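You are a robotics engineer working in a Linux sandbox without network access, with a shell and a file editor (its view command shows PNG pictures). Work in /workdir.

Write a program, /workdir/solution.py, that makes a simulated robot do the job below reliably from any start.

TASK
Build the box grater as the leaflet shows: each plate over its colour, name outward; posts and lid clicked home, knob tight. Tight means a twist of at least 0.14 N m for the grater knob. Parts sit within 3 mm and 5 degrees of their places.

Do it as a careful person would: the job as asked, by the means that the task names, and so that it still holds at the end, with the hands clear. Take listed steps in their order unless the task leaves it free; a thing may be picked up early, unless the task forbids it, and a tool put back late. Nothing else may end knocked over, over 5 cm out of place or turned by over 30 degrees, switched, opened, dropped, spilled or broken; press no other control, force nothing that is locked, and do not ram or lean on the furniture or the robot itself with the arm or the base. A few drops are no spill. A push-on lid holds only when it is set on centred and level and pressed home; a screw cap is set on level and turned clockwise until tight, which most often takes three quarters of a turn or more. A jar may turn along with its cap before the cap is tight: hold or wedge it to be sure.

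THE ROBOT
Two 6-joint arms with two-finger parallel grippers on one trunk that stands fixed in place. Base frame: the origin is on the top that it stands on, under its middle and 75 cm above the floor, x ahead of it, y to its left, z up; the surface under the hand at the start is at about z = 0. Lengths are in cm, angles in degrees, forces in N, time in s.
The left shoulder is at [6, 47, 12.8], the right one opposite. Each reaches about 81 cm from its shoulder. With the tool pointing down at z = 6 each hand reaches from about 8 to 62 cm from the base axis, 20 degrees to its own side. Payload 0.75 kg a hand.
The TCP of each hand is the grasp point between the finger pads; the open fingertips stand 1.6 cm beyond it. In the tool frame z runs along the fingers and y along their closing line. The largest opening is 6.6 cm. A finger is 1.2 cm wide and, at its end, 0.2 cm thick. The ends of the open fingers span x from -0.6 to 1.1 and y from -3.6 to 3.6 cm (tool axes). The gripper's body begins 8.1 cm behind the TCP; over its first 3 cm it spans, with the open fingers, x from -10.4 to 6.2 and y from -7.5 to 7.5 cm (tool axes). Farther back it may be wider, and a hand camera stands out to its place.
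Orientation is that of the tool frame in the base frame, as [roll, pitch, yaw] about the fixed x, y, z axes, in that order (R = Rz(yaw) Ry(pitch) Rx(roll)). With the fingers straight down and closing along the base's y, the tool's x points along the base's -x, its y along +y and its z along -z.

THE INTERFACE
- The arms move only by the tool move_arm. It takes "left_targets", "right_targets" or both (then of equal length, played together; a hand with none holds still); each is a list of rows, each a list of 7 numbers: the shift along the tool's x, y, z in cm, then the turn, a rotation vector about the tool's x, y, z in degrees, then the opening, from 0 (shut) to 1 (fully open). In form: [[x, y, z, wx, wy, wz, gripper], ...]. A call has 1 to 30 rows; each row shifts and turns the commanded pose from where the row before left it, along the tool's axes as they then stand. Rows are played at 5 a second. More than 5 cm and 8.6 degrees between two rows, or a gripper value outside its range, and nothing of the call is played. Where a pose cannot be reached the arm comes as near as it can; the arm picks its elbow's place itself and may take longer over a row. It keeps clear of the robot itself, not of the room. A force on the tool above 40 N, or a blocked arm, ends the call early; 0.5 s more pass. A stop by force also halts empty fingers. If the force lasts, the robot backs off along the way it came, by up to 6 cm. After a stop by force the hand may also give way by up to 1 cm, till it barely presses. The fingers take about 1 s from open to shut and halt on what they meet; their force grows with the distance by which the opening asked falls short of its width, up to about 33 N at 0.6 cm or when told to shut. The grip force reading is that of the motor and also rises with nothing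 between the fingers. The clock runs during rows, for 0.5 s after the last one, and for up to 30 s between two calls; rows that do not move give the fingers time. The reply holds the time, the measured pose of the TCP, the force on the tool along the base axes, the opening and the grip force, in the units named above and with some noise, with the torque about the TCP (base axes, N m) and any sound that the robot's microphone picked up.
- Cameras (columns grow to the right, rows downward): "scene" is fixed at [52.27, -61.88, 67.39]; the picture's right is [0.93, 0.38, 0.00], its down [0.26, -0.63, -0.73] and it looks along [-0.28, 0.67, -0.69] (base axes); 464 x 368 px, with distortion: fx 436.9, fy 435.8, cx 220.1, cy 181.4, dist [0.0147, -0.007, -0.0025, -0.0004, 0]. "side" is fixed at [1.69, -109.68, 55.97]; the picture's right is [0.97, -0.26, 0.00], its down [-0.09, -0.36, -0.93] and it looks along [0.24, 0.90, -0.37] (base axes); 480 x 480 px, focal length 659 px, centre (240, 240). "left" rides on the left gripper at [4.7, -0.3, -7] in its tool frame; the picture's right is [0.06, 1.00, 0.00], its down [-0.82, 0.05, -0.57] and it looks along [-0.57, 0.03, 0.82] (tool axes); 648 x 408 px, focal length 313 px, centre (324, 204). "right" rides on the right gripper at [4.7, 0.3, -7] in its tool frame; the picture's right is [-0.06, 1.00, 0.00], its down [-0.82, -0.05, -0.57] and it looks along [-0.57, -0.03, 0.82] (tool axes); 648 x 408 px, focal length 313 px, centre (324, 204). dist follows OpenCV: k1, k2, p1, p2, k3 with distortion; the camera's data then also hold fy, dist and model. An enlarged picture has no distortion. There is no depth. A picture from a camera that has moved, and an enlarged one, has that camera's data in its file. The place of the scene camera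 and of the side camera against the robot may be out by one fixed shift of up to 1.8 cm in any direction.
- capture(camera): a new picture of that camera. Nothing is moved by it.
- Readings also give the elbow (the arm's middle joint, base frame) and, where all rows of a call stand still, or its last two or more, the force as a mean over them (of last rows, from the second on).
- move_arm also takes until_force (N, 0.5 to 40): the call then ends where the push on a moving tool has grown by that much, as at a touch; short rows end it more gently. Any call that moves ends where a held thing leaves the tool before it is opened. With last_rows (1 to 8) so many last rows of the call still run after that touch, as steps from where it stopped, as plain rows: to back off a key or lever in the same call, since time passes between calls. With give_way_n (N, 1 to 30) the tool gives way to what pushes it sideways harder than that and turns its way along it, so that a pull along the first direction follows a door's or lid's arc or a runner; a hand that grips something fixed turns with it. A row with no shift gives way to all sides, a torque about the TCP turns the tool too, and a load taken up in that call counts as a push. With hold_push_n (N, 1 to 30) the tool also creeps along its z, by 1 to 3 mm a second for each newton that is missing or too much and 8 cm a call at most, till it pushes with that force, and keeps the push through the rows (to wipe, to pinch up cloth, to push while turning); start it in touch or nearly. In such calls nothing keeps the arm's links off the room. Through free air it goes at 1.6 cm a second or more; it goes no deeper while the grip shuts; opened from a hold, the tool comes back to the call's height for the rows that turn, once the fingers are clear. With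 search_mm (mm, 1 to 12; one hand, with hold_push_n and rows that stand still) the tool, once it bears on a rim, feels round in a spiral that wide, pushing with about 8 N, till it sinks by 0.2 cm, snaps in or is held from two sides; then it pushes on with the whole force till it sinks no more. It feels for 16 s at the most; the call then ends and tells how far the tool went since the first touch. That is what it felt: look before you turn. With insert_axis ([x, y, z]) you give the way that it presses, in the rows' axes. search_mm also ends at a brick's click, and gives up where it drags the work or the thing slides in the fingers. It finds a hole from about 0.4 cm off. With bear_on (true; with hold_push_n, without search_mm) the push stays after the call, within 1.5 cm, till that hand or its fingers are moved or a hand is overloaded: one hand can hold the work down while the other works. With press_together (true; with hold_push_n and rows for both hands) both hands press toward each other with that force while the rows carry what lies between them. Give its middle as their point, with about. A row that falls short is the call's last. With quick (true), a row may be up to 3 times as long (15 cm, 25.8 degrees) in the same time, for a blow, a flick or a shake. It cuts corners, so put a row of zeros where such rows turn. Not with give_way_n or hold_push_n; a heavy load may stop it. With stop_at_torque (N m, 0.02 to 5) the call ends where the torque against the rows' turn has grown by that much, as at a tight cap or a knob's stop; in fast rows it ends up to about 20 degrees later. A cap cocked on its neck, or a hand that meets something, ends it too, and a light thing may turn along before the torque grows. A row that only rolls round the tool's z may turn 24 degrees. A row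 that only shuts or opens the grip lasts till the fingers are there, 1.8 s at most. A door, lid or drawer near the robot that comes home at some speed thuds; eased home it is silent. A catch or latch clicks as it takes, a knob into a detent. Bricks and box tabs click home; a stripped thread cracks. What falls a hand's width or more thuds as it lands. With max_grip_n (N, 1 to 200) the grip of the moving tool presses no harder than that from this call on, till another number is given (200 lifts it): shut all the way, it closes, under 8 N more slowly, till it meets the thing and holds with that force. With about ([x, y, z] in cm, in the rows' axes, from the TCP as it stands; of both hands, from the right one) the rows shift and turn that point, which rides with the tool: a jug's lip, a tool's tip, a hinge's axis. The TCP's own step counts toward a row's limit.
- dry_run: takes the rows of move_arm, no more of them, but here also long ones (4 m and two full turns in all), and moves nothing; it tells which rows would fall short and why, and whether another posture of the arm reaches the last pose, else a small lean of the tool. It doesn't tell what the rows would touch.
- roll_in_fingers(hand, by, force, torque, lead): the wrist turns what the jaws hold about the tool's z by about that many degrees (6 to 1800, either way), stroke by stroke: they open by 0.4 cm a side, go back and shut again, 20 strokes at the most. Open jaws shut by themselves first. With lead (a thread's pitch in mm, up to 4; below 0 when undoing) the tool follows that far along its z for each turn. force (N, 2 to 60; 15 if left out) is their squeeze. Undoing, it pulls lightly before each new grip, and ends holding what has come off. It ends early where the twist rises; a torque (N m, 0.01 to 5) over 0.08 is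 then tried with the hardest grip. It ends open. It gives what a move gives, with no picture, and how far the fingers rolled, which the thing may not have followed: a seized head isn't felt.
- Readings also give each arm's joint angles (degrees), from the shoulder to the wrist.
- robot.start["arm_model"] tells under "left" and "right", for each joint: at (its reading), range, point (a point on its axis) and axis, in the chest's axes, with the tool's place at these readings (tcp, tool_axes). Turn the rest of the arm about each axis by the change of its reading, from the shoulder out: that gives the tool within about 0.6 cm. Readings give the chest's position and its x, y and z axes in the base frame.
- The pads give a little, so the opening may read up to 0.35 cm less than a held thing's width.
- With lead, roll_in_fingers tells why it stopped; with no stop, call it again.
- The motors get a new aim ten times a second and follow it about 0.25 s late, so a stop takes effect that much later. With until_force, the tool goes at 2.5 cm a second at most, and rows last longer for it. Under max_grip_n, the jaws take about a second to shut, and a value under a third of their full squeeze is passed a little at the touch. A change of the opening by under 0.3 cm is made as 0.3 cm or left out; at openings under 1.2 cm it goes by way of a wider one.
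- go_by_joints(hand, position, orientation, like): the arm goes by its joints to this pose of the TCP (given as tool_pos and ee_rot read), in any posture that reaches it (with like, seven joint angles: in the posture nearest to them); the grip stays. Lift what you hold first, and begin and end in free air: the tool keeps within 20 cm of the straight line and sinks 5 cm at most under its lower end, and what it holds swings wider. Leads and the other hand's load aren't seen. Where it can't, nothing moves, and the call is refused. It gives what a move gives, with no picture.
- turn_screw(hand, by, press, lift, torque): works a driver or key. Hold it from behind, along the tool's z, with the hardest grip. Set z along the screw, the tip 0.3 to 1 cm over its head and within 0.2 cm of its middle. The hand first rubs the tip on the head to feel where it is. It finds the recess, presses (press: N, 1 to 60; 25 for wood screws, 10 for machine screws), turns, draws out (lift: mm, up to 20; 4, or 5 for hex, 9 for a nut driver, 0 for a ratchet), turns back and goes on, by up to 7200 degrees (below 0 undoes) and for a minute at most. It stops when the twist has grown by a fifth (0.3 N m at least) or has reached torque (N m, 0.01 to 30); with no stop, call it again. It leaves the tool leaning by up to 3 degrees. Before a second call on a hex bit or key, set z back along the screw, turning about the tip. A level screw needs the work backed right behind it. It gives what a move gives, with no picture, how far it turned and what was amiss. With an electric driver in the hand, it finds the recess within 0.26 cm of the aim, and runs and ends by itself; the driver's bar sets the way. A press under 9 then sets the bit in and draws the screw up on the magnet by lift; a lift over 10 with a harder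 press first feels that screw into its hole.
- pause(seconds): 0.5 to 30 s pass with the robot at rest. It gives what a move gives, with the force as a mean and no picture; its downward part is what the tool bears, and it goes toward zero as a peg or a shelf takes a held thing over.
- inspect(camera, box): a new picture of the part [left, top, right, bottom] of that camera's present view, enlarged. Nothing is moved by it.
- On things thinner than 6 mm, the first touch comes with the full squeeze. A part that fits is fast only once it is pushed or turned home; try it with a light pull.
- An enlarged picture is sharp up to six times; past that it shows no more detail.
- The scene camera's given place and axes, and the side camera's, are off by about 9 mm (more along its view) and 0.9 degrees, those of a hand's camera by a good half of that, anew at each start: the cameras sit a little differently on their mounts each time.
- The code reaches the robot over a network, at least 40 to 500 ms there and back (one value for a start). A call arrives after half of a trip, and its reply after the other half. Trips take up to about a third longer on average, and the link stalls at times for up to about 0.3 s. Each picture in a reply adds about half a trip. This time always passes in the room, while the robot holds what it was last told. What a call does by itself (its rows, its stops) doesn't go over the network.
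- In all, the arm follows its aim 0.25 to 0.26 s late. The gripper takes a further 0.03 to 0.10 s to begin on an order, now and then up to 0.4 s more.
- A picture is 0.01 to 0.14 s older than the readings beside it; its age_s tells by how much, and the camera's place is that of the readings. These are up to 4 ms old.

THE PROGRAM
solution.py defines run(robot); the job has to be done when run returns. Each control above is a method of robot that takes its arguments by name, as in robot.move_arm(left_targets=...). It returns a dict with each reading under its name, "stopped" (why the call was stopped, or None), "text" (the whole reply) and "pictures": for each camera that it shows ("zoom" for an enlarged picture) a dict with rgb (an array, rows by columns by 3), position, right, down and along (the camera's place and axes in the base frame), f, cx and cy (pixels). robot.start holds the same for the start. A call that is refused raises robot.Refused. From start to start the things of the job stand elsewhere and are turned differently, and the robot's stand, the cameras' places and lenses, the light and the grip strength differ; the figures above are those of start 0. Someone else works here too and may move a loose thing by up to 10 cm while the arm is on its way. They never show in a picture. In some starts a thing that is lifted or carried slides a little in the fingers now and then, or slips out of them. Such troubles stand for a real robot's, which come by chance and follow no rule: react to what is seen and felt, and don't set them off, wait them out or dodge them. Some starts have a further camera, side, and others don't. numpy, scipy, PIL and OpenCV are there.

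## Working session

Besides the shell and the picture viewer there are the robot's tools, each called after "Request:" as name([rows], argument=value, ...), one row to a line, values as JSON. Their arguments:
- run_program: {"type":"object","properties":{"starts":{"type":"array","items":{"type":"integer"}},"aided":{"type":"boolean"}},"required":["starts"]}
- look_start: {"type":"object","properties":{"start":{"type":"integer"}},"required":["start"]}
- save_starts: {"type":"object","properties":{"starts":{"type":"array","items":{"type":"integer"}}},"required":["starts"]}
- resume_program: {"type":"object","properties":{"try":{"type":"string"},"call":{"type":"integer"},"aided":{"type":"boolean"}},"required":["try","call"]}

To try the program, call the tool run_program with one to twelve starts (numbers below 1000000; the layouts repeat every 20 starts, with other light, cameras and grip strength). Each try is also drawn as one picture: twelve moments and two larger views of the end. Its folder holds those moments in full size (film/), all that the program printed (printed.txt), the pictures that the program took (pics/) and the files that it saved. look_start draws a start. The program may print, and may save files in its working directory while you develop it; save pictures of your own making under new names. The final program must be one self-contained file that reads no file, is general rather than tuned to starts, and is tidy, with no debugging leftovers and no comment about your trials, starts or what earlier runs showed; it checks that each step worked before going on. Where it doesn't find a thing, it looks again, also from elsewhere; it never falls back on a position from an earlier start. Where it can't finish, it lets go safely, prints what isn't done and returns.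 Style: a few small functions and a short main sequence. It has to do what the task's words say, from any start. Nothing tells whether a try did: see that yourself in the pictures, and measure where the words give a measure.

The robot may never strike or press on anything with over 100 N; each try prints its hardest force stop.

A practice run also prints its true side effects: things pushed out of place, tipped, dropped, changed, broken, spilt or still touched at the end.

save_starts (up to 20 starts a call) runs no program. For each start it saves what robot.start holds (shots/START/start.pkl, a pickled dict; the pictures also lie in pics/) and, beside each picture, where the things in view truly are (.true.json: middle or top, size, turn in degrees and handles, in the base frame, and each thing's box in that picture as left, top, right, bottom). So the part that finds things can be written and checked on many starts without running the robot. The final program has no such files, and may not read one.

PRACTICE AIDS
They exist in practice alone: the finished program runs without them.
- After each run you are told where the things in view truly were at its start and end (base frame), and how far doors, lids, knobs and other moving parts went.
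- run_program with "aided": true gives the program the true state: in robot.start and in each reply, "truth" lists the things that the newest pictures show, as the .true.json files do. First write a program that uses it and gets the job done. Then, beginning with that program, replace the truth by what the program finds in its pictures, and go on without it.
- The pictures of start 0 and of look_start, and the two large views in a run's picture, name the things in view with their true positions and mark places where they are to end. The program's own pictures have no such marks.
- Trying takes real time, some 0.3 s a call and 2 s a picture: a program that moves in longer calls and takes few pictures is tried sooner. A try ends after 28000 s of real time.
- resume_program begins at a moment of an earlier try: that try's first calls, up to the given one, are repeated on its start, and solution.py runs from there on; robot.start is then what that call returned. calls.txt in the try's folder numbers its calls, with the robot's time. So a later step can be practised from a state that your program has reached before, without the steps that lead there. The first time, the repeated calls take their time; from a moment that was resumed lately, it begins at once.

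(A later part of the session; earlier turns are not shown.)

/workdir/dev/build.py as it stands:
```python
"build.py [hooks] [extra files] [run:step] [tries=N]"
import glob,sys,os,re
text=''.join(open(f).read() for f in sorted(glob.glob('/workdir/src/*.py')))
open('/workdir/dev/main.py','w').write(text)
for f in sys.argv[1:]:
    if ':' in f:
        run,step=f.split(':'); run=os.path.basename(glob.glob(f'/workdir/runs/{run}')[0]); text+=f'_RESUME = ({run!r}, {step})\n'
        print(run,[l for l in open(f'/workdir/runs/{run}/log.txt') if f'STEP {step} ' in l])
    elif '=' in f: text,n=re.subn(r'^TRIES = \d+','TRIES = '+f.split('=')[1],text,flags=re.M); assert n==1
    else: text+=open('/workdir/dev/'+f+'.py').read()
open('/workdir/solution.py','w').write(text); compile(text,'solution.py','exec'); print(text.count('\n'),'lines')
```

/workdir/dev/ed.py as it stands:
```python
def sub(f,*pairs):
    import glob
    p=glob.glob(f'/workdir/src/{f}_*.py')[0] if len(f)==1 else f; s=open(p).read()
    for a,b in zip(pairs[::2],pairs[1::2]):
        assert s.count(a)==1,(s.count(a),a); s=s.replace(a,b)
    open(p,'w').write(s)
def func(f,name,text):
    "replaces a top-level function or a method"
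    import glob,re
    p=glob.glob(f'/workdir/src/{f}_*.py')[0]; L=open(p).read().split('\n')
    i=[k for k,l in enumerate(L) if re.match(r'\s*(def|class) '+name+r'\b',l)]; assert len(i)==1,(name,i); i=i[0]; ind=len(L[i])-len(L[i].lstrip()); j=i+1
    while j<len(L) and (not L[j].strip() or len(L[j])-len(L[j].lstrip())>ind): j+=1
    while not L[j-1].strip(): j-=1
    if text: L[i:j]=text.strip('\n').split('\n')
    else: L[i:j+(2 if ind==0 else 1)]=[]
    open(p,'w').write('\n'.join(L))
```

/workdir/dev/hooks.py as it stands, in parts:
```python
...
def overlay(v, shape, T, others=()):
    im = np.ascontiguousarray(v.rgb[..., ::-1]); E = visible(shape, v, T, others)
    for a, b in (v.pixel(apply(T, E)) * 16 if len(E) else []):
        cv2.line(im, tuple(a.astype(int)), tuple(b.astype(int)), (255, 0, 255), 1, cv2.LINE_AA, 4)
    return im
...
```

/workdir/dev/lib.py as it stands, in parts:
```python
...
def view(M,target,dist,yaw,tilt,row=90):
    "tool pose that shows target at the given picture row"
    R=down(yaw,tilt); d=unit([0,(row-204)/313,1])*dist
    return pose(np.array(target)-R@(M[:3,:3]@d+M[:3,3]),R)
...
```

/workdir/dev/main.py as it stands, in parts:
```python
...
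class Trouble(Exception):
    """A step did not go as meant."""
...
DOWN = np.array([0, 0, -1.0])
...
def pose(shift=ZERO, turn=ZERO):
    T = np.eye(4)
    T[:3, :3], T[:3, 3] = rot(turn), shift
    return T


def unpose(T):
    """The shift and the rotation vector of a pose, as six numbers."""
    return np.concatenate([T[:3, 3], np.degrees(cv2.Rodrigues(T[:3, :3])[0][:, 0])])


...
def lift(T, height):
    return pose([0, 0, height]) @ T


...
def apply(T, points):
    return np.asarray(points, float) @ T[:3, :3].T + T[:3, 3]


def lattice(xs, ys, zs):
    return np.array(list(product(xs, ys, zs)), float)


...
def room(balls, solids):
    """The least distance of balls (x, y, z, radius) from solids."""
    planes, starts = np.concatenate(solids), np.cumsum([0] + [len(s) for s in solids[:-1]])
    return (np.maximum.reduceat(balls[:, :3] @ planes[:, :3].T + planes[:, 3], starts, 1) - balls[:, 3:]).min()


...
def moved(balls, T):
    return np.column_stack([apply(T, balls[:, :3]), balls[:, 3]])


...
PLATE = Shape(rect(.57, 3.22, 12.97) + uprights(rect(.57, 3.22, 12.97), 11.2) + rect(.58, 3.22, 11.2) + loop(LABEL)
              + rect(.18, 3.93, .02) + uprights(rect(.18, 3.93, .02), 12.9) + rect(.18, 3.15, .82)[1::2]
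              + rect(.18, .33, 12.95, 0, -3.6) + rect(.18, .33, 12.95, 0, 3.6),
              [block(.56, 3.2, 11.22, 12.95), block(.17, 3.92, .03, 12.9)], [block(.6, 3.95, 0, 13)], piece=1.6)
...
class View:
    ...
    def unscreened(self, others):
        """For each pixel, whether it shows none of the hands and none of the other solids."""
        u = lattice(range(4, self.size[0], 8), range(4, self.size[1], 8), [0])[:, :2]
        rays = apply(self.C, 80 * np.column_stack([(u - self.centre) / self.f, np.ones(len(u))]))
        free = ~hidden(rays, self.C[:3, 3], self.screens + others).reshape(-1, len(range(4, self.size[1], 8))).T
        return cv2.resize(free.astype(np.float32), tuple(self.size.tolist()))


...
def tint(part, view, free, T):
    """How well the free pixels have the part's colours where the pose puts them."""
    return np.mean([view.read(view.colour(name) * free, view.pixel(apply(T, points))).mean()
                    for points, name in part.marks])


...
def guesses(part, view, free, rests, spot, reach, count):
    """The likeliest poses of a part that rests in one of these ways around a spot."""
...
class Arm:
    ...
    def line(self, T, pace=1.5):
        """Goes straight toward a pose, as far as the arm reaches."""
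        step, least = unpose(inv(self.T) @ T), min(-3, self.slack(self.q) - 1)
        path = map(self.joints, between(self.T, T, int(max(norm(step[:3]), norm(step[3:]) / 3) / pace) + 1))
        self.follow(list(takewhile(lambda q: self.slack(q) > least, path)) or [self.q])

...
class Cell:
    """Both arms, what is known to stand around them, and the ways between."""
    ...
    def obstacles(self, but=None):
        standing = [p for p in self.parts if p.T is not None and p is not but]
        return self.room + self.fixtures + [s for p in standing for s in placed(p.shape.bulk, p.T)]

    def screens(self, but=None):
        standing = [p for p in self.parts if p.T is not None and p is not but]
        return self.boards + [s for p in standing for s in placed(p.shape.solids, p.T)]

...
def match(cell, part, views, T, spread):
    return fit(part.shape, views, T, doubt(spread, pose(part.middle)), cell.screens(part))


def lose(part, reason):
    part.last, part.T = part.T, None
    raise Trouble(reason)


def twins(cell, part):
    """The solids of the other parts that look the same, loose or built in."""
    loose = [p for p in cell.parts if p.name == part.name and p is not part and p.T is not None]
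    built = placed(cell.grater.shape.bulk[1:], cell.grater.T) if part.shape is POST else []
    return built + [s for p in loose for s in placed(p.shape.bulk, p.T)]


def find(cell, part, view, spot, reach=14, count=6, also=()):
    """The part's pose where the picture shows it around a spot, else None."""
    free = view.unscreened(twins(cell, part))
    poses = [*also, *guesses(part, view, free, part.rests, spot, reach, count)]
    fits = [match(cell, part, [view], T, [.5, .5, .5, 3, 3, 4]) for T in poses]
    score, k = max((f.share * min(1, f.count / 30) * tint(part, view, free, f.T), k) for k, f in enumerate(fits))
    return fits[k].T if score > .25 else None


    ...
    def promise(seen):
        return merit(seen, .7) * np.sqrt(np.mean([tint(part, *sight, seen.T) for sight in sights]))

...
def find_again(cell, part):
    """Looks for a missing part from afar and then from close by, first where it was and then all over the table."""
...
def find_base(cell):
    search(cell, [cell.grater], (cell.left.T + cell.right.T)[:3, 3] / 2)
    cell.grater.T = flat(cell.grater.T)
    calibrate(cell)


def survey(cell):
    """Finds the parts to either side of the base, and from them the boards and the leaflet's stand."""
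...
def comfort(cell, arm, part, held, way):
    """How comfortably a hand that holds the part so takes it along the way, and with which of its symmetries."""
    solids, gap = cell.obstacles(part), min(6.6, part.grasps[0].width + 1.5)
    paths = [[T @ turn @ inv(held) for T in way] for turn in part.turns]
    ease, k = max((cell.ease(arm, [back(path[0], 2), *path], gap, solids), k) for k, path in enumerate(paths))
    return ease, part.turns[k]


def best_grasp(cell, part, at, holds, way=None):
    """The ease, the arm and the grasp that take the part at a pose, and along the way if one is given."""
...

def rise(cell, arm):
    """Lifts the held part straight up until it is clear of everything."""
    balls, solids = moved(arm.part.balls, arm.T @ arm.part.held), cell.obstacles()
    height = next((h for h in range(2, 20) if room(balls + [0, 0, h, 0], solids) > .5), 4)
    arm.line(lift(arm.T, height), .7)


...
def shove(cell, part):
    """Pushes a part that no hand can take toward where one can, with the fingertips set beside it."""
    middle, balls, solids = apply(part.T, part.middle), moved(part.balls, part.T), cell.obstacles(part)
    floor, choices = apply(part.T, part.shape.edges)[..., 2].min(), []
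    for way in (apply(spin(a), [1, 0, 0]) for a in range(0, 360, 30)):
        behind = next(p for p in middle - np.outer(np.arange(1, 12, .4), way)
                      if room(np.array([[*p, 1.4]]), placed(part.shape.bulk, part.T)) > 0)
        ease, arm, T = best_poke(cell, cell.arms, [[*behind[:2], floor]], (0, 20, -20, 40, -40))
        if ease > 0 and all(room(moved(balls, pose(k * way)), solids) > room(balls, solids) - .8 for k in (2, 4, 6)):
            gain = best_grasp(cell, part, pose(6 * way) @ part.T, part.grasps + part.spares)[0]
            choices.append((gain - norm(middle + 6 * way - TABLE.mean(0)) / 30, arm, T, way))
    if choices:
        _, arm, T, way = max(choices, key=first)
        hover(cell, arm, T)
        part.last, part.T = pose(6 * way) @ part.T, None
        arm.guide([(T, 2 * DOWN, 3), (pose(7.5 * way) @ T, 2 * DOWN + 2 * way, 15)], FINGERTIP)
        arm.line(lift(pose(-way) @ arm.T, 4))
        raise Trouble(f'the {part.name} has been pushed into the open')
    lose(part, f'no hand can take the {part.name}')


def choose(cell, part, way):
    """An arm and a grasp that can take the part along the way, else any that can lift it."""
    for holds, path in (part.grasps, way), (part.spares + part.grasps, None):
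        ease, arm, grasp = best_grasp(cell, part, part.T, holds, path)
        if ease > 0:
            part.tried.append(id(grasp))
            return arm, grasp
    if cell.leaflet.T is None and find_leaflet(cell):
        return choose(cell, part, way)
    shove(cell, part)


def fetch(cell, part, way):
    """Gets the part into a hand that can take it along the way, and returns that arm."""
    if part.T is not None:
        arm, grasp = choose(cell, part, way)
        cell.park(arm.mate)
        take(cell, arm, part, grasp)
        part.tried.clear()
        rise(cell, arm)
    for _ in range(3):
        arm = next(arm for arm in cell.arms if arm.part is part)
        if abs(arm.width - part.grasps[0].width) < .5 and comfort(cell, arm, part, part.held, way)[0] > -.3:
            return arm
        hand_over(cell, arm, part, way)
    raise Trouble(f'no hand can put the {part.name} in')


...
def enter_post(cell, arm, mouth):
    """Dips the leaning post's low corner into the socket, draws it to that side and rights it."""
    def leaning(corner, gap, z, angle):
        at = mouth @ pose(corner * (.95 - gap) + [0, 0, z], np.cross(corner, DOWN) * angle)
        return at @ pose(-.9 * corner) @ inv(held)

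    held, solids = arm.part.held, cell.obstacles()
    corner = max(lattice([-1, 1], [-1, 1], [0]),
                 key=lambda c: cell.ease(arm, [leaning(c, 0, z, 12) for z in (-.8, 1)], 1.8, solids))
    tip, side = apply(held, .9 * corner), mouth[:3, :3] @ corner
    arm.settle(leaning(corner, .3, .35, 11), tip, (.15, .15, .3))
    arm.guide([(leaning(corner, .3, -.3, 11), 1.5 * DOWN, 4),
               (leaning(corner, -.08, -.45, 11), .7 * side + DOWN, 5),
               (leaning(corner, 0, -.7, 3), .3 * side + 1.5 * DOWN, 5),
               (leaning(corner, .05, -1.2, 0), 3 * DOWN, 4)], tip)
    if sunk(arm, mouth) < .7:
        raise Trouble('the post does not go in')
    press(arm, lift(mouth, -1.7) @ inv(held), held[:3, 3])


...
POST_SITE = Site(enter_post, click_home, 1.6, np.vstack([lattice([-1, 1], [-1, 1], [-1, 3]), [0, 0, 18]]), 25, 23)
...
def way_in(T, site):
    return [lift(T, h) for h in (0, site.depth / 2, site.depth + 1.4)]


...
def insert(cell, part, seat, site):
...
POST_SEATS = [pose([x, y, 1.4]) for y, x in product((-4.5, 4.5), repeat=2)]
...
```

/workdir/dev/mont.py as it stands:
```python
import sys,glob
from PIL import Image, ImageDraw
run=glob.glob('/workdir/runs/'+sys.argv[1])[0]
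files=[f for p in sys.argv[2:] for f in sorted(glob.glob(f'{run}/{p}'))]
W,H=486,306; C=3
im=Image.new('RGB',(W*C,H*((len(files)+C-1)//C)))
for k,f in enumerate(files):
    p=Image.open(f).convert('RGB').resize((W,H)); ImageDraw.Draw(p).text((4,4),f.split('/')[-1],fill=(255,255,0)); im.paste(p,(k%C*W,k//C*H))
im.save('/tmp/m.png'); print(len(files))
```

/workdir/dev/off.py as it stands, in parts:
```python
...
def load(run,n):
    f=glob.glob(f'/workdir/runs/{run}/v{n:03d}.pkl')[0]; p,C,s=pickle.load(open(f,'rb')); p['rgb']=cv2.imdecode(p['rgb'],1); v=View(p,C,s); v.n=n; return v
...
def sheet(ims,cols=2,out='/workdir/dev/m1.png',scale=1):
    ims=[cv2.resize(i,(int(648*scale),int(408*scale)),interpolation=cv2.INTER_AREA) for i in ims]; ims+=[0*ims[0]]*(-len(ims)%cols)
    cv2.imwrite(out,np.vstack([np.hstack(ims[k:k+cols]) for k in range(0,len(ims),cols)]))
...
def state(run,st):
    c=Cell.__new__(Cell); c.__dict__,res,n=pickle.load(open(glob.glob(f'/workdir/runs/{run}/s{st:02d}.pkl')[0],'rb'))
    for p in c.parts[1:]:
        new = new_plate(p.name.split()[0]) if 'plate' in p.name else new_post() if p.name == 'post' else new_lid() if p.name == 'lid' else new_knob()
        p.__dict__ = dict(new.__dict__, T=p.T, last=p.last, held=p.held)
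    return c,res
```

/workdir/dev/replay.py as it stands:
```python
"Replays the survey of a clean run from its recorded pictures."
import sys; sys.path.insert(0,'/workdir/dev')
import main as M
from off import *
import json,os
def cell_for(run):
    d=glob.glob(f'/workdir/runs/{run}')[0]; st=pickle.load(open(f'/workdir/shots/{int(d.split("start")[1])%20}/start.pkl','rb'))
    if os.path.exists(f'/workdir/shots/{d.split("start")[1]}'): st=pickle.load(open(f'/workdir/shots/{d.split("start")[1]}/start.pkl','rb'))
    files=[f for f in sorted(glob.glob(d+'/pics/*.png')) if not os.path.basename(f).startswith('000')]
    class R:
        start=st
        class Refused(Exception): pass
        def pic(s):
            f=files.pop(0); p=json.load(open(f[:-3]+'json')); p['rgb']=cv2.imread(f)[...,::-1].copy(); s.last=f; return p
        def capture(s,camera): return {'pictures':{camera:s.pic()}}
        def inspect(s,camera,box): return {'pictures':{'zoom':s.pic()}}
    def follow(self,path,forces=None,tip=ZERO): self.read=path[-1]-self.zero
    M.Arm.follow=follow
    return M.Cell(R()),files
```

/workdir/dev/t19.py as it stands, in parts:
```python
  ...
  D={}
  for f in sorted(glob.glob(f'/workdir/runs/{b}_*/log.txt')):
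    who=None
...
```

```bash
cd /workdir && cat > /tmp/r.py <<'E'
import sys; sys.path.insert(0,'/workdir/dev')
from replay import *
cell,files=cell_for('069_start346')
find_base(cell)
ims=[]
_find,_confirm=M.find,M.confirm
def find_(cell,part,view,spot,reach=14,count=6,also=()):
    T=_find(cell,part,view,spot,reach,count,also)
    if 'plate' in part.name:
        print(part.name, os.path.basename(cell.left.robot.last), reach, None if T is None else unpose(T))
        if 'yellow' in part.name:
            free = view.unscreened(twins(cell, part))
            for P in [*also, *guesses(part, view, free, part.rests, spot, reach, count)]:
                f=match(cell, part, [view], P, [.5, .5, .5, 3, 3, 4]); print('    ',unpose(P),unpose(f.T),round(f.share,2),f.count,round(tint(part,view,free,f.T),2))
            ims.append(overlay(view,PLATE,T,cell.screens(part)))
    return T
M.find=find_
survey(cell); sheet(ims,2)
E
python3 /tmp/r.py
```

```text
blue plate 057_zoom.png 14 [  45.28  -23.87    0.74    8.      1.57 -178.79]
blue plate 059_zoom.png 6 [  44.76  -24.02    0.73    5.42    0.64 -178.93]
yellow plate 059_zoom.png 14 [  32.9   -24.07    0.74    6.1     1.13 -178.67]
     [ 32.21 -24.39   0.8    0.    -0.   180.  ] [  32.9   -24.07    0.74    6.1     1.13 -178.67] 0.92 59 0.51
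     [  33.71  -23.39    0.8     0.      0.   -165.  ] [  34.28  -23.39    1.03   -0.7    -1.77 -160.48] 0.7 54 0.21
     [ 29.71 -25.89   0.8    0.     0.   170.  ] [ 30.34 -25.23   0.25  -2.31  -7.24 174.2 ] 0.83 59 0.1
     [ 43.21 -23.89   0.8    0.     0.   155.  ] [ 43.62 -23.35   0.95  -3.2   -4.96 158.31] 0.86 44 0.0
     [ 26.21 -24.39   0.8    0.    -0.   180.  ] [  26.8   -24.3     0.51    5.1    -0.28 -178.5 ] 0.94 48 0.0
     [  39.21  -23.89    0.8     0.      0.   -175.  ] [  38.83  -24.08    0.41    4.14    0.3  -179.22] 0.96 54 0.0
yellow plate 062_zoom.png 6 [ 30.2  -24.05  -0.22  -0.62   4.31 143.15]
     [  32.9   -24.07    0.74    6.1     1.13 -178.67] [  32.88  -24.08    0.72    5.85    0.9  -178.67] 0.93 58 0.57
     [ 31.96 -24.66   0.8    0.    -0.   180.  ] [  32.78  -24.16    0.76    5.44    0.57 -178.96] 0.93 58 0.57
     [ 31.96 -23.16   0.8    0.     0.   165.  ] [ 32.58 -23.72   0.68  -4.83  -0.69 173.41] 0.79 58 0.43
     [ 30.46 -24.16   0.8    0.     0.   155.  ] [ 30.2  -24.05  -0.22  -0.62   4.31 143.15] 0.8 54 0.69
     [ 33.46 -23.66   0.8    0.    -0.   180.  ] [  32.97  -24.      0.67    6.09    1.1  -178.38] 0.91 58 0.58
yellow plate 065_zoom.png 6 [  33.69  -27.33    0.58   -0.23    3.93 -169.84]
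     [ 30.2  -24.05  -0.22  -0.62   4.31 143.15] [ 30.65 -23.84  -1.06  -4.31   1.75 151.45] 0.57 47 0.34
     [  32.76  -25.68    0.8     0.      0.   -175.  ] [  32.74  -24.76    1.12    4.7    -1.71 -178.35] 0.98 50 0.57
     [  32.76  -24.18    0.8     0.      0.   -170.  ] [  32.51  -24.28    0.88    3.9    -0.08 -178.92] 0.98 49 0.58
     [  32.26  -22.18    0.8     0.      0.   -160.  ] [  31.72  -22.47    0.14  -11.27   -2.37 -166.09] 0.56 54 0.37
     [  33.26  -27.18    0.8     0.      0.   -170.  ] [  33.69  -27.33    0.58   -0.23    3.93 -169.84] 0.77 39 0.75
red plate 065_zoom.png 14 [ 38.46 -24.25   0.62  -2.54   0.64 179.82]
red plate 068_zoom.png 6 [  38.71  -24.05    0.65    4.25    0.5  -179.03]
orange plate 068_zoom.png 14 None
orange plate 070_zoom.png 14 None
orange plate 073_zoom.png 14 [  26.76  -24.27    0.72    4.43    0.13 -179.17]
orange plate 075_zoom.png 6 [  26.75  -24.29    0.86    5.5     0.57 -179.02]
```

View /workdir/dev/m1.png

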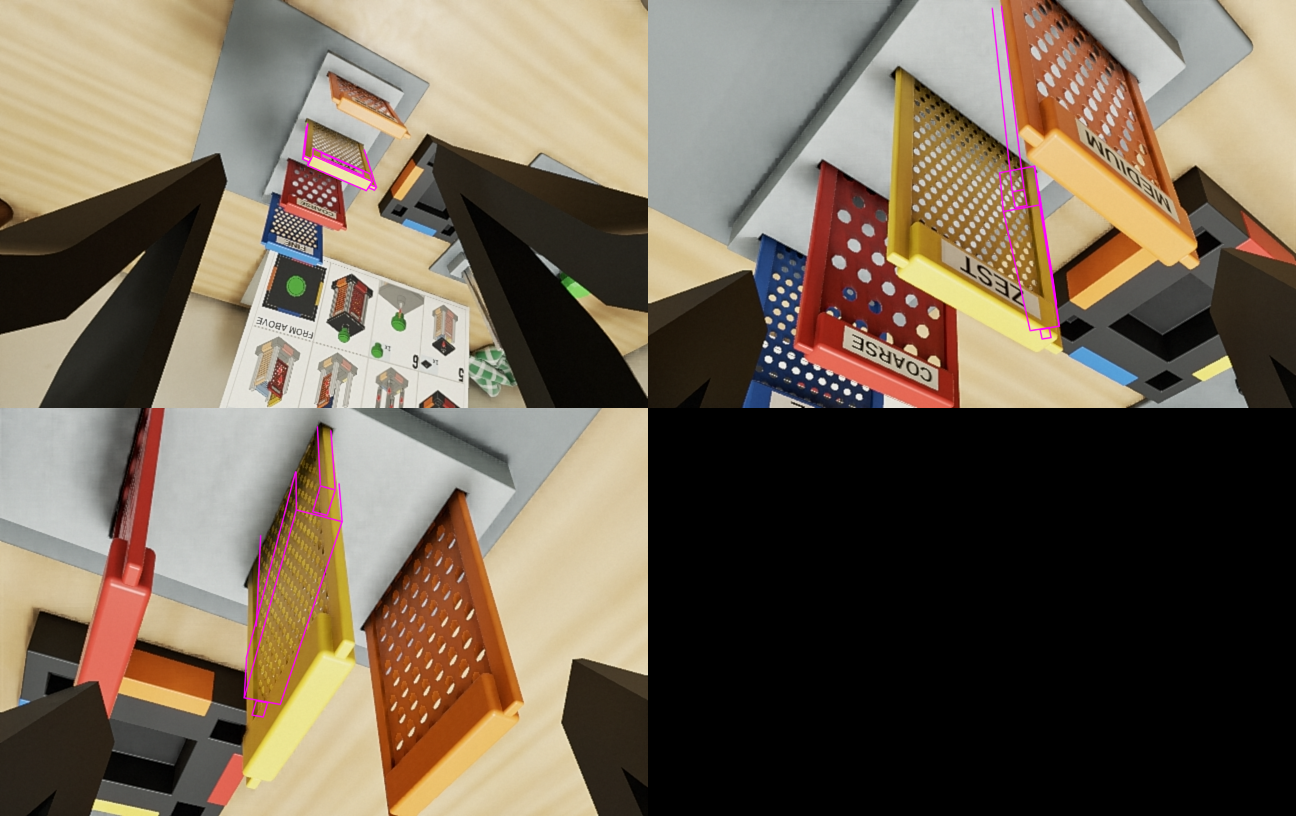

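```bash
cd /workdir && nproc && cat > /tmp/r2.py <<'E'
import os; os.environ['OMP_NUM_THREADS']=os.environ['OPENBLAS_NUM_THREADS']='1'
import sys; sys.path.insert(0,'/workdir/dev')
from replay import *
cv2.setNumThreads(1)
def job(run):
    rec=[]
    def find_(cell,part,view,spot,reach=14,count=6,also=()):
        free = view.unscreened(twins(cell, part))
        poses = [*also, *guesses(part, view, free, part.rests, spot, reach, count)]
        fits = [match(cell, part, [view], T, [.5, .5, .5, 3, 3, 4]) for T in poses]
        rows=[(f.share,f.count,tint(part,view,free,f.T),f.T) for f in fits]
        rec.append((part.name,os.path.basename(cell.left.robot.last),reach,rows,part.middle))
        score,k=max((s*min(1,c/30)*t,k) for k,(s,c,t,T) in enumerate(rows))
        return fits[k].T if score>.25 else None
    M.find=find_
    try:
        cell,files=cell_for(run); find_base(cell); survey(cell); final={p.name:p.T for p in cell.parts}
    except Exception as e: final=repr(e)
    pickle.dump((rec,final),open(f'/tmp/rec_{run}.pkl','wb')); return run
from multiprocessing import Pool
runs=[os.path.basename(r) for b in ('069','067','066','065') for r in sorted(glob.glob(f'/workdir/runs/{b}_*'))]
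with Pool(os.cpu_count()) as p: print(len(p.map(job,runs,1)))
E
timeout 560 python3 /tmp/r2.py; ls /tmp/rec_* | wc -l
```

```text
2
27
```

```bash
cd /workdir && python3 - <<'E'
import sys; sys.path.insert(0,'/workdir/dev')
from off import *
c,res=state('070_start345',6)
ims=[]
for n in (31,32,36,37,39,40,45,46,51,52,55,56):
    v=load('070_start345',n); im=None
    for p in c.parts[1:]:
        if p.name in('post','lid'): im=overlay(v,p.shape,p.T,(),im)
    cv2.putText(im,str(n),(5,25),0,.9,(0,255,255),2); ims.append(im)
sheet(ims,3,out='/tmp/m.png',scale=.75)
E
```

```text
(no output)
```

View /tmp/m.png

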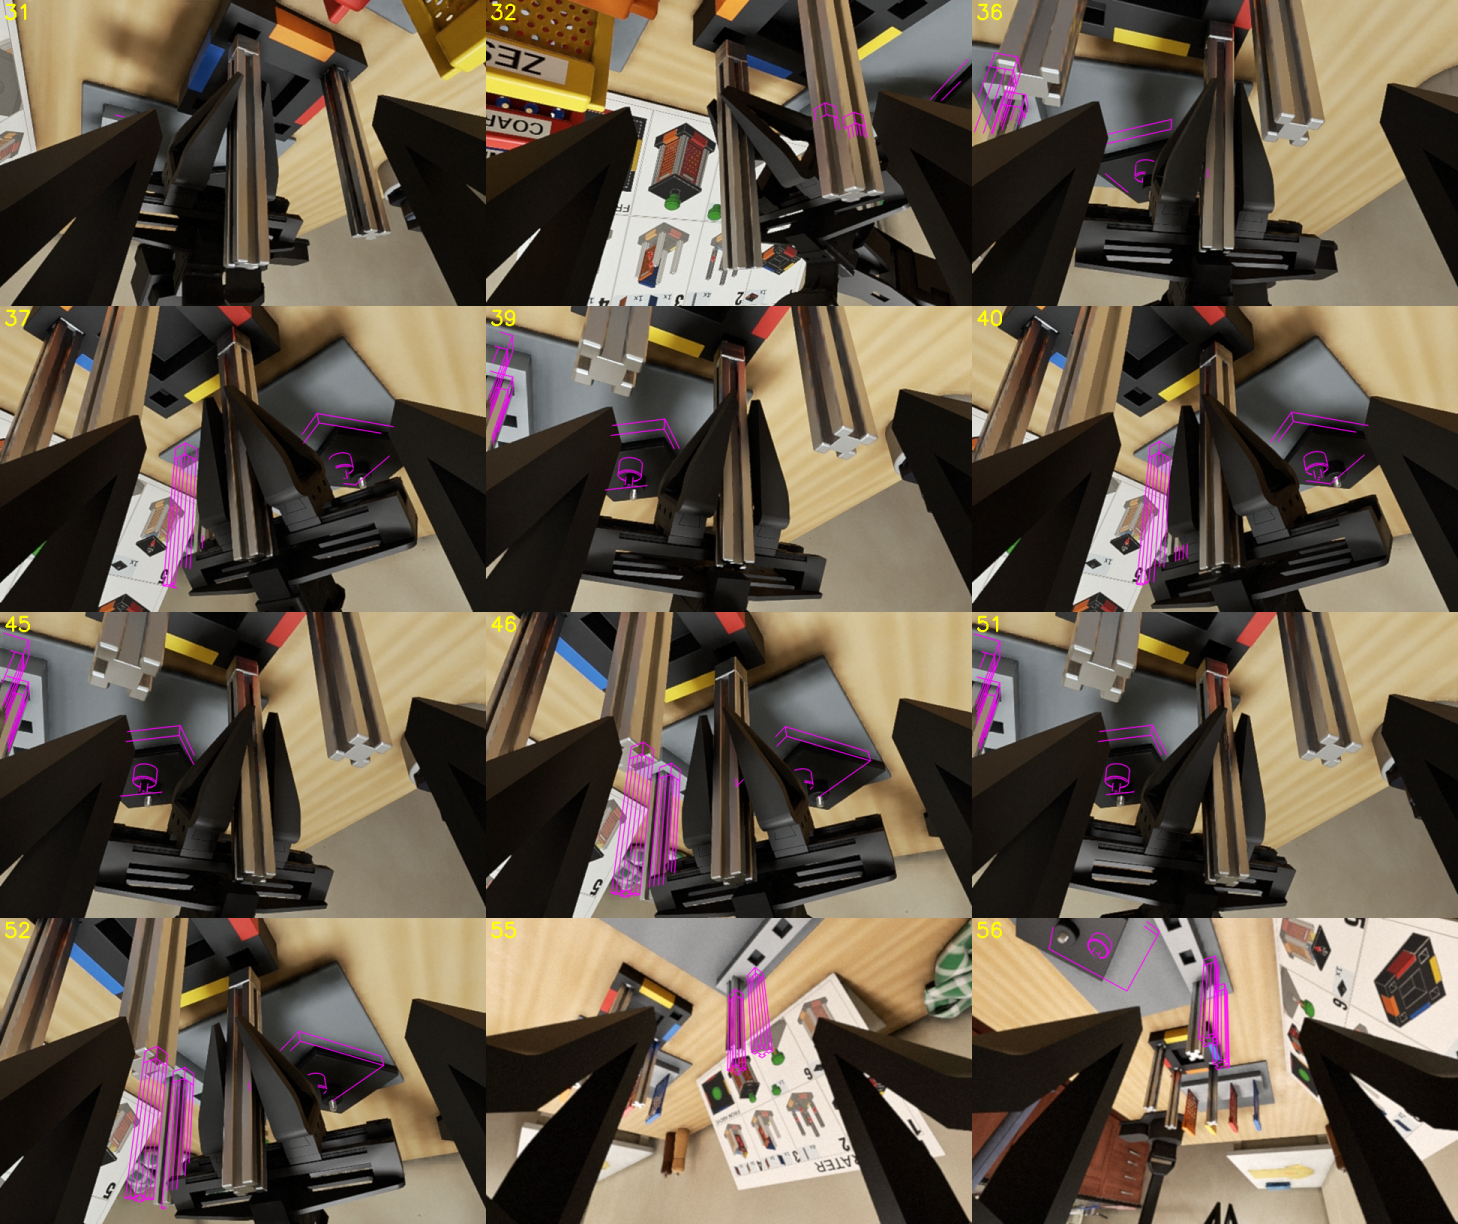

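```bash
cd /workdir && cat > /tmp/r3.py <<'E'
import sys; sys.path.insert(0,'/workdir/dev')
from off import *
rules={'old':lambda s,c,t:s*min(1,c/30)*t,'cube':lambda s,c,t:s**3*min(1,c/30)*t,'sq':lambda s,c,t:s**2*min(1,c/30)*t,'cap':lambda s,c,t:s**3*min(1,c/30)*min(t,.6)}
n=0; wrong={k:0 for k in rules}
for f in sorted(glob.glob('/tmp/rec_*.pkl')):
    rec,final=pickle.load(open(f,'rb'))
    if isinstance(final,str): print(f,final); continue
    for name,pic,reach,rows,mid in rec:
        if max(rules['old'](*r[:3]) for r in rows)<=.25: continue
        n+=1
        picks={k:max(rows,key=lambda r:rule(*r[:3])) for k,rule in rules.items()}
        P=[apply(p[3],mid) for p in picks.values()]
        if max(norm(p-P[0]) for p in P)>1:
            print(f[9:-4],name,pic,reach,'final',apply(final[name],mid) if name in final else None)
            for k,p in picks.items(): print('     ',k,round(p[0],2),p[1],round(p[2],2),apply(p[3],mid),unpose(p[3])[3:])
print(n)
E
python3 /tmp/r3.py
```

```text
067_start314 post rack 042_zoom.png 14 final None
      old 0.96 302 0.99 [39.43 10.01  9.01] [-0.39 -0.26  2.7 ]
      cube 0.96 302 0.99 [39.43 10.01  9.01] [-0.39 -0.26  2.7 ]
      sq 0.96 302 0.99 [39.43 10.01  9.01] [-0.39 -0.26  2.7 ]
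      cap 0.96 242 0.81 [39.09 15.04  9.05] [-0.27 -0.21  3.03]
/tmp/rec_067_start315.pkl Trouble('the post rack is not to be found')
067_start324 post rack 042_zoom.png 14 final None
      old 0.98 304 0.97 [42.28 14.65  8.85] [ 0.08 -0.02  0.06]
      cube 0.98 304 0.97 [42.28 14.65  8.85] [ 0.08 -0.02  0.06]
      sq 0.98 304 0.97 [42.28 14.65  8.85] [ 0.08 -0.02  0.06]
      cap 0.99 241 0.8 [42.15 19.69  8.96] [ 0.31 -0.01  0.46]
/tmp/rec_067_start326.pkl Trouble('the views of the base do not agree')
069_start333 post rack 044_zoom.png 14 final None
      old 0.97 319 0.79 [38.57 19.61  8.92] [ 0.05 -0.03  0.14]
      cube 0.97 319 0.79 [38.57 19.61  8.92] [ 0.05 -0.03  0.14]
      sq 0.97 319 0.79 [38.57 19.61  8.92] [ 0.05 -0.03  0.14]
      cap 0.98 242 0.64 [38.58 24.61  8.9 ] [ 0.08 -0.04 -0.08]
069_start339 blue plate 058_zoom.png 14 final [ 45.44 -20.68   7.08]
      old 0.94 54 0.91 [ 46.06 -20.69   6.83] [ -8.87  -0.7  179.08]
      cube 0.96 54 0.89 [ 45.13 -20.89   7.13] [ -1.33   0.72 175.88]
      sq 0.96 54 0.89 [ 45.13 -20.89   7.13] [ -1.33   0.72 175.88]
      cap 0.96 54 0.89 [ 45.13 -20.89   7.13] [ -1.33   0.72 175.88]
069_start346 yellow plate 062_zoom.png 6 final [ 30.28 -23.66   6.69]
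      old 0.8 54 0.69 [ 30.26 -23.68   6.25] [ -0.62   4.31 143.15]
      cube 0.93 58 0.57 [ 32.46 -24.15   7.19] [   5.85    0.9  -178.67]
      sq 0.93 58 0.57 [ 32.46 -24.15   7.19] [   5.85    0.9  -178.67]
      cap 0.93 58 0.57 [ 32.46 -24.15   7.19] [   5.85    0.9  -178.67]
069_start346 yellow plate 065_zoom.png 6 final [ 30.28 -23.66   6.69]
      old 0.77 39 0.75 [ 33.73 -27.63   7.05] [  -0.23    3.93 -169.84]
      cube 0.98 49 0.58 [ 32.23 -24.28   7.35] [   3.9    -0.08 -178.92]
      sq 0.98 49 0.58 [ 32.23 -24.28   7.35] [   3.9    -0.08 -178.92]
      cap 0.98 49 0.58 [ 32.23 -24.28   7.35] [   3.9    -0.08 -178.92]
/tmp/rec_069_start355.pkl Trouble('the views of the base do not agree')
651
```

```bash
cd /workdir && ls runs/069_start345/pics/*.png | xargs -n1 basename | tr '\n' ' ' | cut -c700-1500; echo; sed -n 262,280p runs/069_start345/calls.txt | tr '\n' ';'; python3 dev/mont.py 069_start345 'pics/3[1-9]*.png'; sed -n 60,133p src/a_geometry.py
```

```text
right.png 240_zoom.png 242_zoom.png 256_right.png 259_right.png 266_right.png 269_zoom.png 271_zoom.png 289_right.png 293_right.png 299_right.png 302_zoom.png 304_zoom.png 320_right.png 325_left.png 342_zoom.png 345_zoom.png 347_zoom.png 349_zoom.png 352_left.png 370_zoom.png 372_zoom.png 374_zoom.png 376_zoom.png 379_left.png 393_left.png 396_zoom.png 398_zoom.png 415_left.png 418_left.png 426_left.png 429_zoom.png 431_zoom.png 446_left.png 450_zoom.png 452_zoom.png 460_left.png 469_right.png 479_right.png 489_right.png 498_right.png 508_right.png 516_right.png 528_right.png 544_right.png 

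262 662.0 s move_arm;263 663.8 s move_arm;264 665.6 s move_arm;265 667.8 s move_arm;266 670.3 s move_arm;267 673.3 s move_arm;268 675.5 s move_arm;269 677.5 s move_arm;270 678.9 s move_arm;271 681.2 s move_arm;272 681.7 s capture;273 686.5 s move_arm;274 687.9 s move_arm;275 694.0 s move_arm;276 694.4 s capture;277 696.8 s move_arm;278 698.7 s move_arm;279 700.5 s move_arm;280 702.3 s move_arm;15
    """The pose set level on the table."""
    return spin(np.degrees(np.arctan2(T[1, 0] - T[0, 1], T[0, 0] + T[1, 1])), [*T[:2, 3], 0])


def hand(point, azimuth, tilt):
    """A tool pose at a point: fingers down, the hand leaning by tilt toward its camera's azimuth."""
    return spin(azimuth, point) @ pose(turn=[0, tilt, 0]) @ np.diag([1, -1, -1, 1])


def apply(T, points):
    return np.asarray(points, float) @ T[:3, :3].T + T[:3, 3]


def lattice(xs, ys, zs):
    return np.array(list(product(xs, ys, zs)), float)


def between(A, B, n):
    step = unpose(inv(A) @ B)
    return [A @ pose(step[:3] * f, step[3:] * f) for f in np.arange(1, n + 1) / n]


def doubt(spread, at=np.eye(4)):
    """The covariance of a small motion with these spreads along and about the axes of a frame."""
    R = at[:3, :3]
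    A = np.block([[R, np.radians(np.cross(at[:3, 3], R.T).T)], [0 * R, R]])
    return A @ np.diag(np.square(spread)) @ A.T


# A solid is convex: an array of planes, all of them negative inside it.

def block(hx, hy, z0, z1, x=0, y=0):
    return np.array([[1, 0, 0, -x - hx], [-1, 0, 0, x - hx], [0, 1, 0, -y - hy],
                     [0, -1, 0, y - hy], [0, 0, 1, -z1], [0, 0, -1, z0]], float)


def drum(radius, z0, z1):
    sides = [[np.cos(a), np.sin(a), 0, -.96 * radius] for a in np.arange(12) * np.pi / 6]
    return np.array(sides + [[0, 0, 1, -z1], [0, 0, -1, z0]])


def hull(points):
    return np.unique(ConvexHull(points).equations.round(6), axis=0)


def placed(solids, T):
    return [planes @ inv(T) for planes in solids]


def hidden(points, eye, solids, grow=-.01):
    """Which points a solid hides from the eye."""
    out = np.zeros(len(points), bool)
    for planes in solids:
        slope = (eye - points) @ planes[:, :3].T + 1e-9
        cut = (grow - points @ planes[:, :3].T - planes[:, 3]) / slope
        out |= np.where(slope < 0, cut, 0).max(1).clip(0) < np.where(slope > 0, cut, 1).min(1).clip(None, 1)
    return out


def room(balls, solids):
    """The least distance of balls (x, y, z, radius) from solids."""
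    planes, starts = np.concatenate(solids), np.cumsum([0] + [len(s) for s in solids[:-1]])
    return (np.maximum.reduceat(balls[:, :3] @ planes[:, :3].T + planes[:, 3], starts, 1) - balls[:, 3:]).min()


def apart(a, b):
    """The least distance between two sets of balls."""
    return (norm(a[:, None, :3] - b[:, :3], axis=2) - a[:, None, 3] - b[:, 3]).min()


def moved(balls, T):
    return np.column_stack([apply(T, balls[:, :3]), balls[:, 3]])
```

View /tmp/m.png

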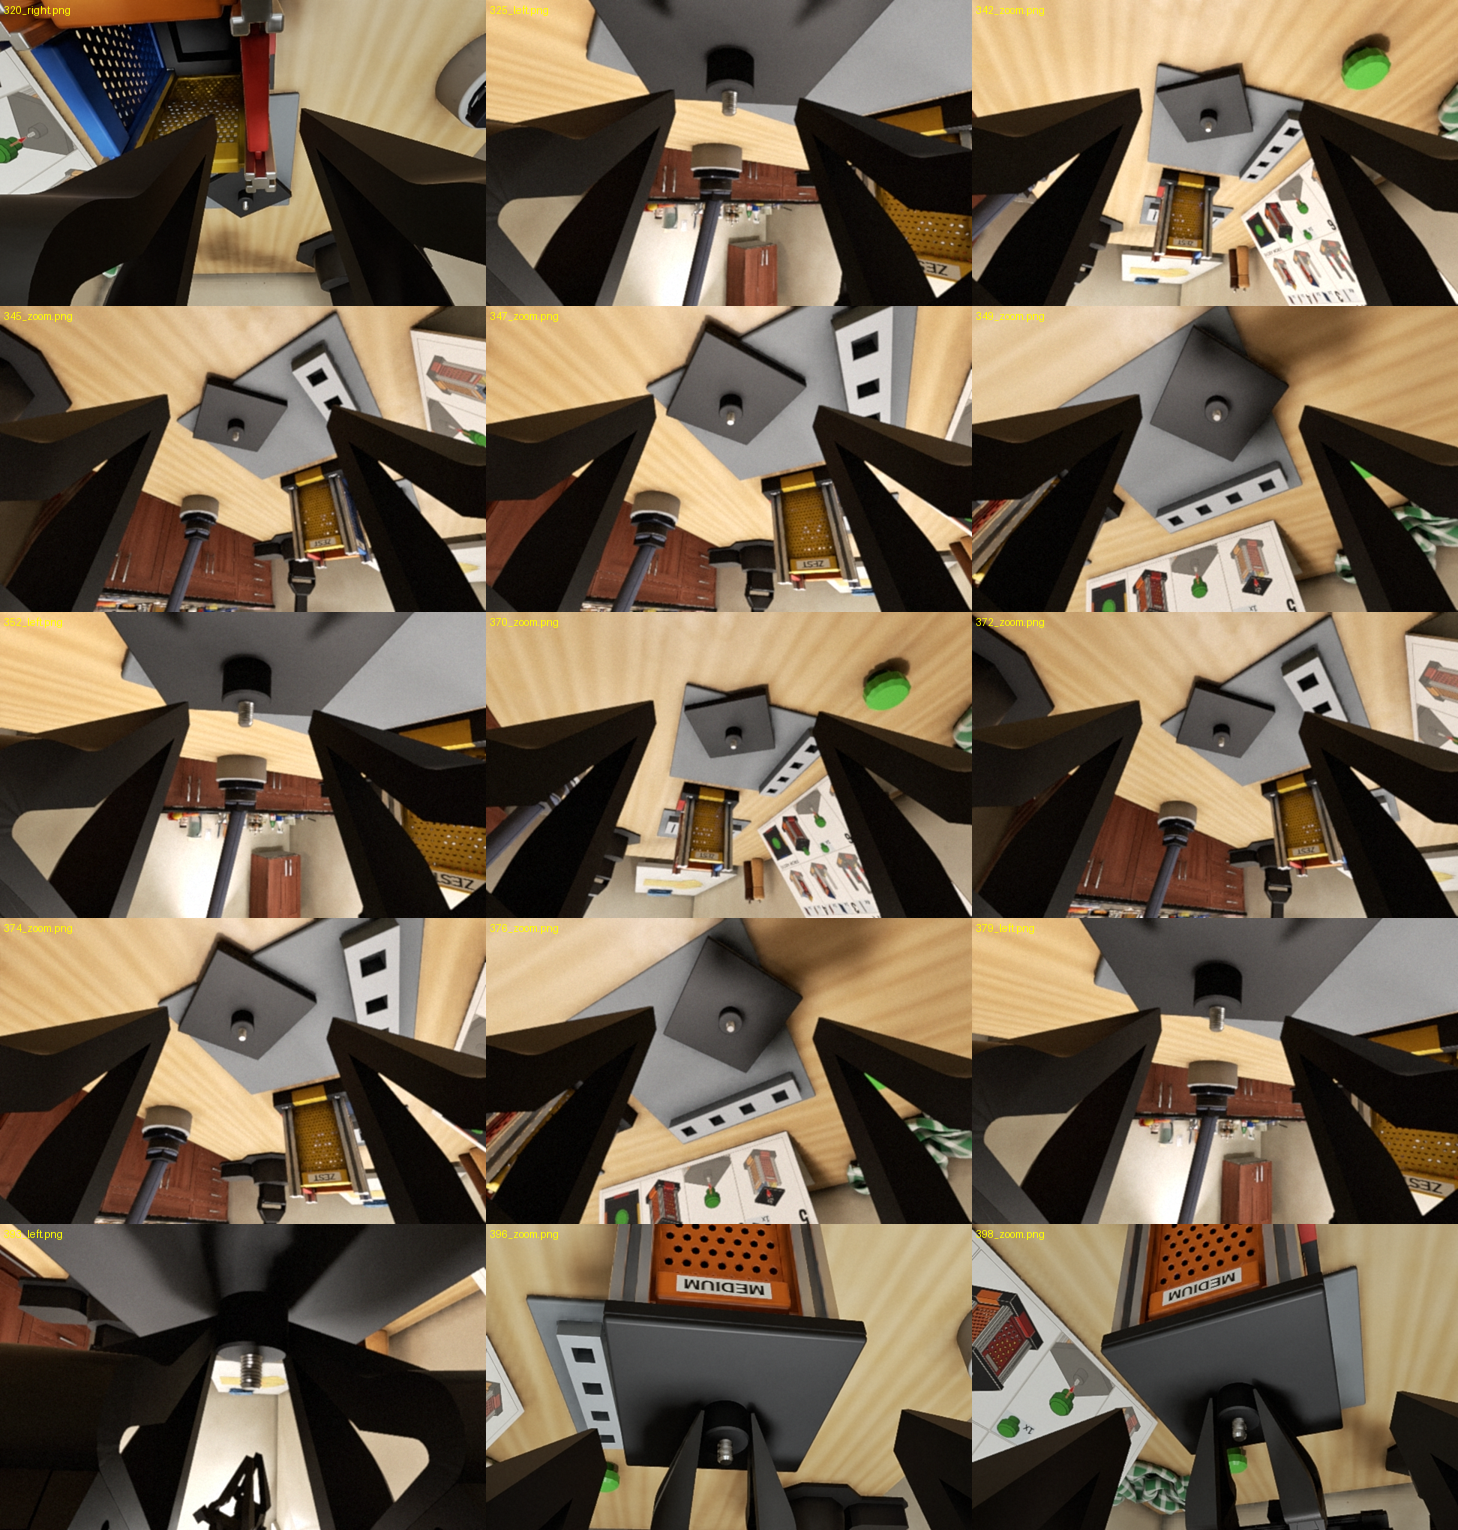

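```bash
cd /workdir && cp -r src dev/src_069 && python3 - <<'E'
import sys; sys.path.insert(0,'dev')
from ed import *
sub('e',"""    score, k = max((f.share * min(1, f.count / 30) * tint(part, view, free, f.T), k) for k, f in enumerate(fits))
    return fits[k].T if score > .25 else None
""","""    scored = [(f.share * min(1, f.count / 30) * tint(part, view, free, f.T), f) for f in fits]
    return max(((score * f.share ** 2, f.T) for score, f in scored if score > .25), key=first, default=(0, None))[1]
""")
sub('f','''def rise(cell, arm):
    """Lifts the held part straight up until it is clear of everything."""
''','''def rise(cell, arm, spare=0):
    """Lifts the held part straight up until it is clear of everything, with some height to spare."""
''',"arm.line(lift(arm.T, height), .7)","arm.line(lift(arm.T, height + spare), .7)",
"""        part.tried.clear()
        rise(cell, arm)
""","""        part.tried.clear()
        rise(cell, arm, 2.5)
""",
"""        raise Trouble(f'the {part.name} has been pushed into the open')
    lose(part, f'no hand can take the {part.name}')
""","""        raise Trouble(f'the {part.name} has been pushed into the open')
""",
"""        return choose(cell, part, way)
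    shove(cell, part)
""","""        return choose(cell, part, way)
    if room(moved(part.balls, part.T) * [1, 1, 1, 0], cell.boards) > -.4:       # it is not in a rack
        shove(cell, part)
    for near in [p for p in cell.parts[1:] if p.T is not None and norm((p.T - part.T)[:3, 3]) < 9]:
        near.last, near.T = near.T, None
        find_again(cell, near)
    raise Trouble(f'no hand can take the {part.name}')
""",
"""    held, solids = arm.part.held, cell.obstacles()
    corner = max(lattice([-1, 1], [-1, 1], [0]),
                 key=lambda c: cell.ease(arm, [leaning(c, 0, z, 12) for z in (-.8, 1)], 1.8, solids))
""","""    def promise(corner):
        ease = cell.ease(arm, [leaning(corner, 0, z, 12) for z in (-.8, 1)], 1.8, cell.obstacles())
        return ease * .5 ** tried.count(tuple(corner))

    held, tried = arm.part.held, arm.part.tried
    corner = max(lattice([-1, 1], [-1, 1], [0]), key=promise)
    tried.append(tuple(corner))
""")
E
python3 dev/build.py hooks; cat dev/resync.py; grep -n STEP runs/070_start346/log.txt
cat > /tmp/r.py <<'E'
import sys; sys.path.insert(0,'/workdir/dev')
from off import *
# which corners are open to the hand, and what counts as being in a rack
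for run,st in (('070_start345',4),('070_start345',6),('070_start346',7),('070_start354',5)):
    c,res=state(run,st)
    print(run,st,[(p.name,round(room(moved(p.balls,p.T)*[1,1,1,0],c.boards),2)) for p in c.parts[1:] if p.T is not None])
    post=[p for p in c.parts if p.name=='post'][0]; seat=POST_SEATS[st-4]; way=way_in(c.grater.T@seat,POST_SITE)
    e,arm,g=best_grasp(c,post,post.T,post.grasps,way); held=inv(g.T); post.T=None
    mouth=c.grater.T@lift(seat,1.6)@comfort(c,arm,post,held,way)[1]
    def leaning(corner, gap, z, angle):
        at = mouth @ pose(corner * (.95 - gap) + [0, 0, z], np.cross(corner, DOWN) * angle)
        return at @ pose(-.9 * corner) @ inv(held)
    print('   ',[(tuple((mouth[:3,:3]@k)[:2].round()),round(c.ease(arm,[leaning(k,0,z,12) for z in (-.8,1)],1.8,c.obstacles()),2)) for k in lattice([-1,1],[-1,1],[0])])
E
python3 /tmp/r.py | sed 's/np.float64//g'
```

```text
1634 lines
_cell0 = Cell.__init__
def _cell1(self, robot):
    _cell0(self, robot)
    for a in self.arms: a.take(robot.start); a.aim = None; a.jaw = 1.0
Cell.__init__ = _cell1
1:[0 0s] STEP 1 find_base 
28:[30 65s] STEP 2 survey 
56:[55 124s] STEP 3 place_base 
62:[68 148s] STEP 4 install post
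84:[96 210s] STEP 5 install post
102:[123 263s] STEP 6 install post
118:[148 316s] STEP 7 install post
134:[174 366s] STEP 8 install blue plate
150:[203 431s] STEP 9 install orange plate
166:[233 490s] STEP 10 install yellow plate
182:[266 552s] STEP 11 install red plate
198:[291 601s] STEP 12 install lid
227:[327 668s] STEP 13 install knob
070_start345 4 [('post', (-1.0)), ('post', (-1.0)), ('post', (-1.0)), ('post', (-1.0)), ('lid', (0.25)), ('knob', (7.73)), ('blue plate', (-1.23)), ('yellow plate', (-1.16)), ('red plate', (-1.12)), ('orange plate', (-1.12))]
    [(((-1.0), (-1.0)), (0.85)), (((-1.0), (1.0)), (0.8)), (((1.0), (-1.0)), (1.19)), (((1.0), (1.0)), 2.0)]
070_start345 6 [('post', (-1.0)), ('post', (-1.0)), ('lid', (0.25)), ('knob', (7.73)), ('blue plate', (-1.23)), ('yellow plate', (-1.16)), ('red plate', (-1.12)), ('orange plate', (-1.12))]
    [(((-1.0), (-1.0)), (1.2)), (((-1.0), (1.0)), (1.11)), (((1.0), (-1.0)), 2.0), (((1.0), (1.0)), 2.0)]
070_start346 7 [('post', (-1.0)), ('lid', (0.47)), ('knob', (1.5)), ('blue plate', (-1.16)), ('yellow plate', (-1.13)), ('red plate', (-1.27)), ('orange plate', (-0.98))]
    [(((-1.0), (-1.0)), (1.31)), (((-1.0), (1.0)), (0.16)), (((1.0), (-1.0)), 2.0), (((1.0), (1.0)), 2.0)]
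070_start354 5 [('post', (-1.0)), ('post', (-1.0)), ('post', (-1.0)), ('lid', (0.73)), ('knob', (8.01)), ('blue plate', (-0.78)), ('yellow plate', (-1.05)), ('red plate', (-1.36)), ('orange plate', (-1.0))]
    [(((-1.0), (-1.0)), (1.24)), (((-1.0), (1.0)), (0.82)), (((1.0), (-1.0)), (0.39)), (((1.0), (1.0)), (0.93))]
```

```bash
cd /workdir && cat > dev/corrupt.py <<'E'
_cell2 = Cell.__init__
def _cell3(self, robot):
    _cell2(self, robot)
    for p in self.parts:
        if p.name == 'yellow plate': p.T = pose([29.9, -24.08, .22], [-3.8, -.37, -36.87])
Cell.__init__ = _cell3
E
python3 dev/build.py hooks corrupt 070_start346:9; sed -n 201,205p runs/070_start346/calls.txt
```

```text
070_start346 ['[203 431s] STEP 9 install orange plate\n']
1641 lines
201 428.7 s move_arm
202 430.7 s move_arm
203 430.8 s capture
204 431.7 s move_arm
205 438.3 s move_arm
```

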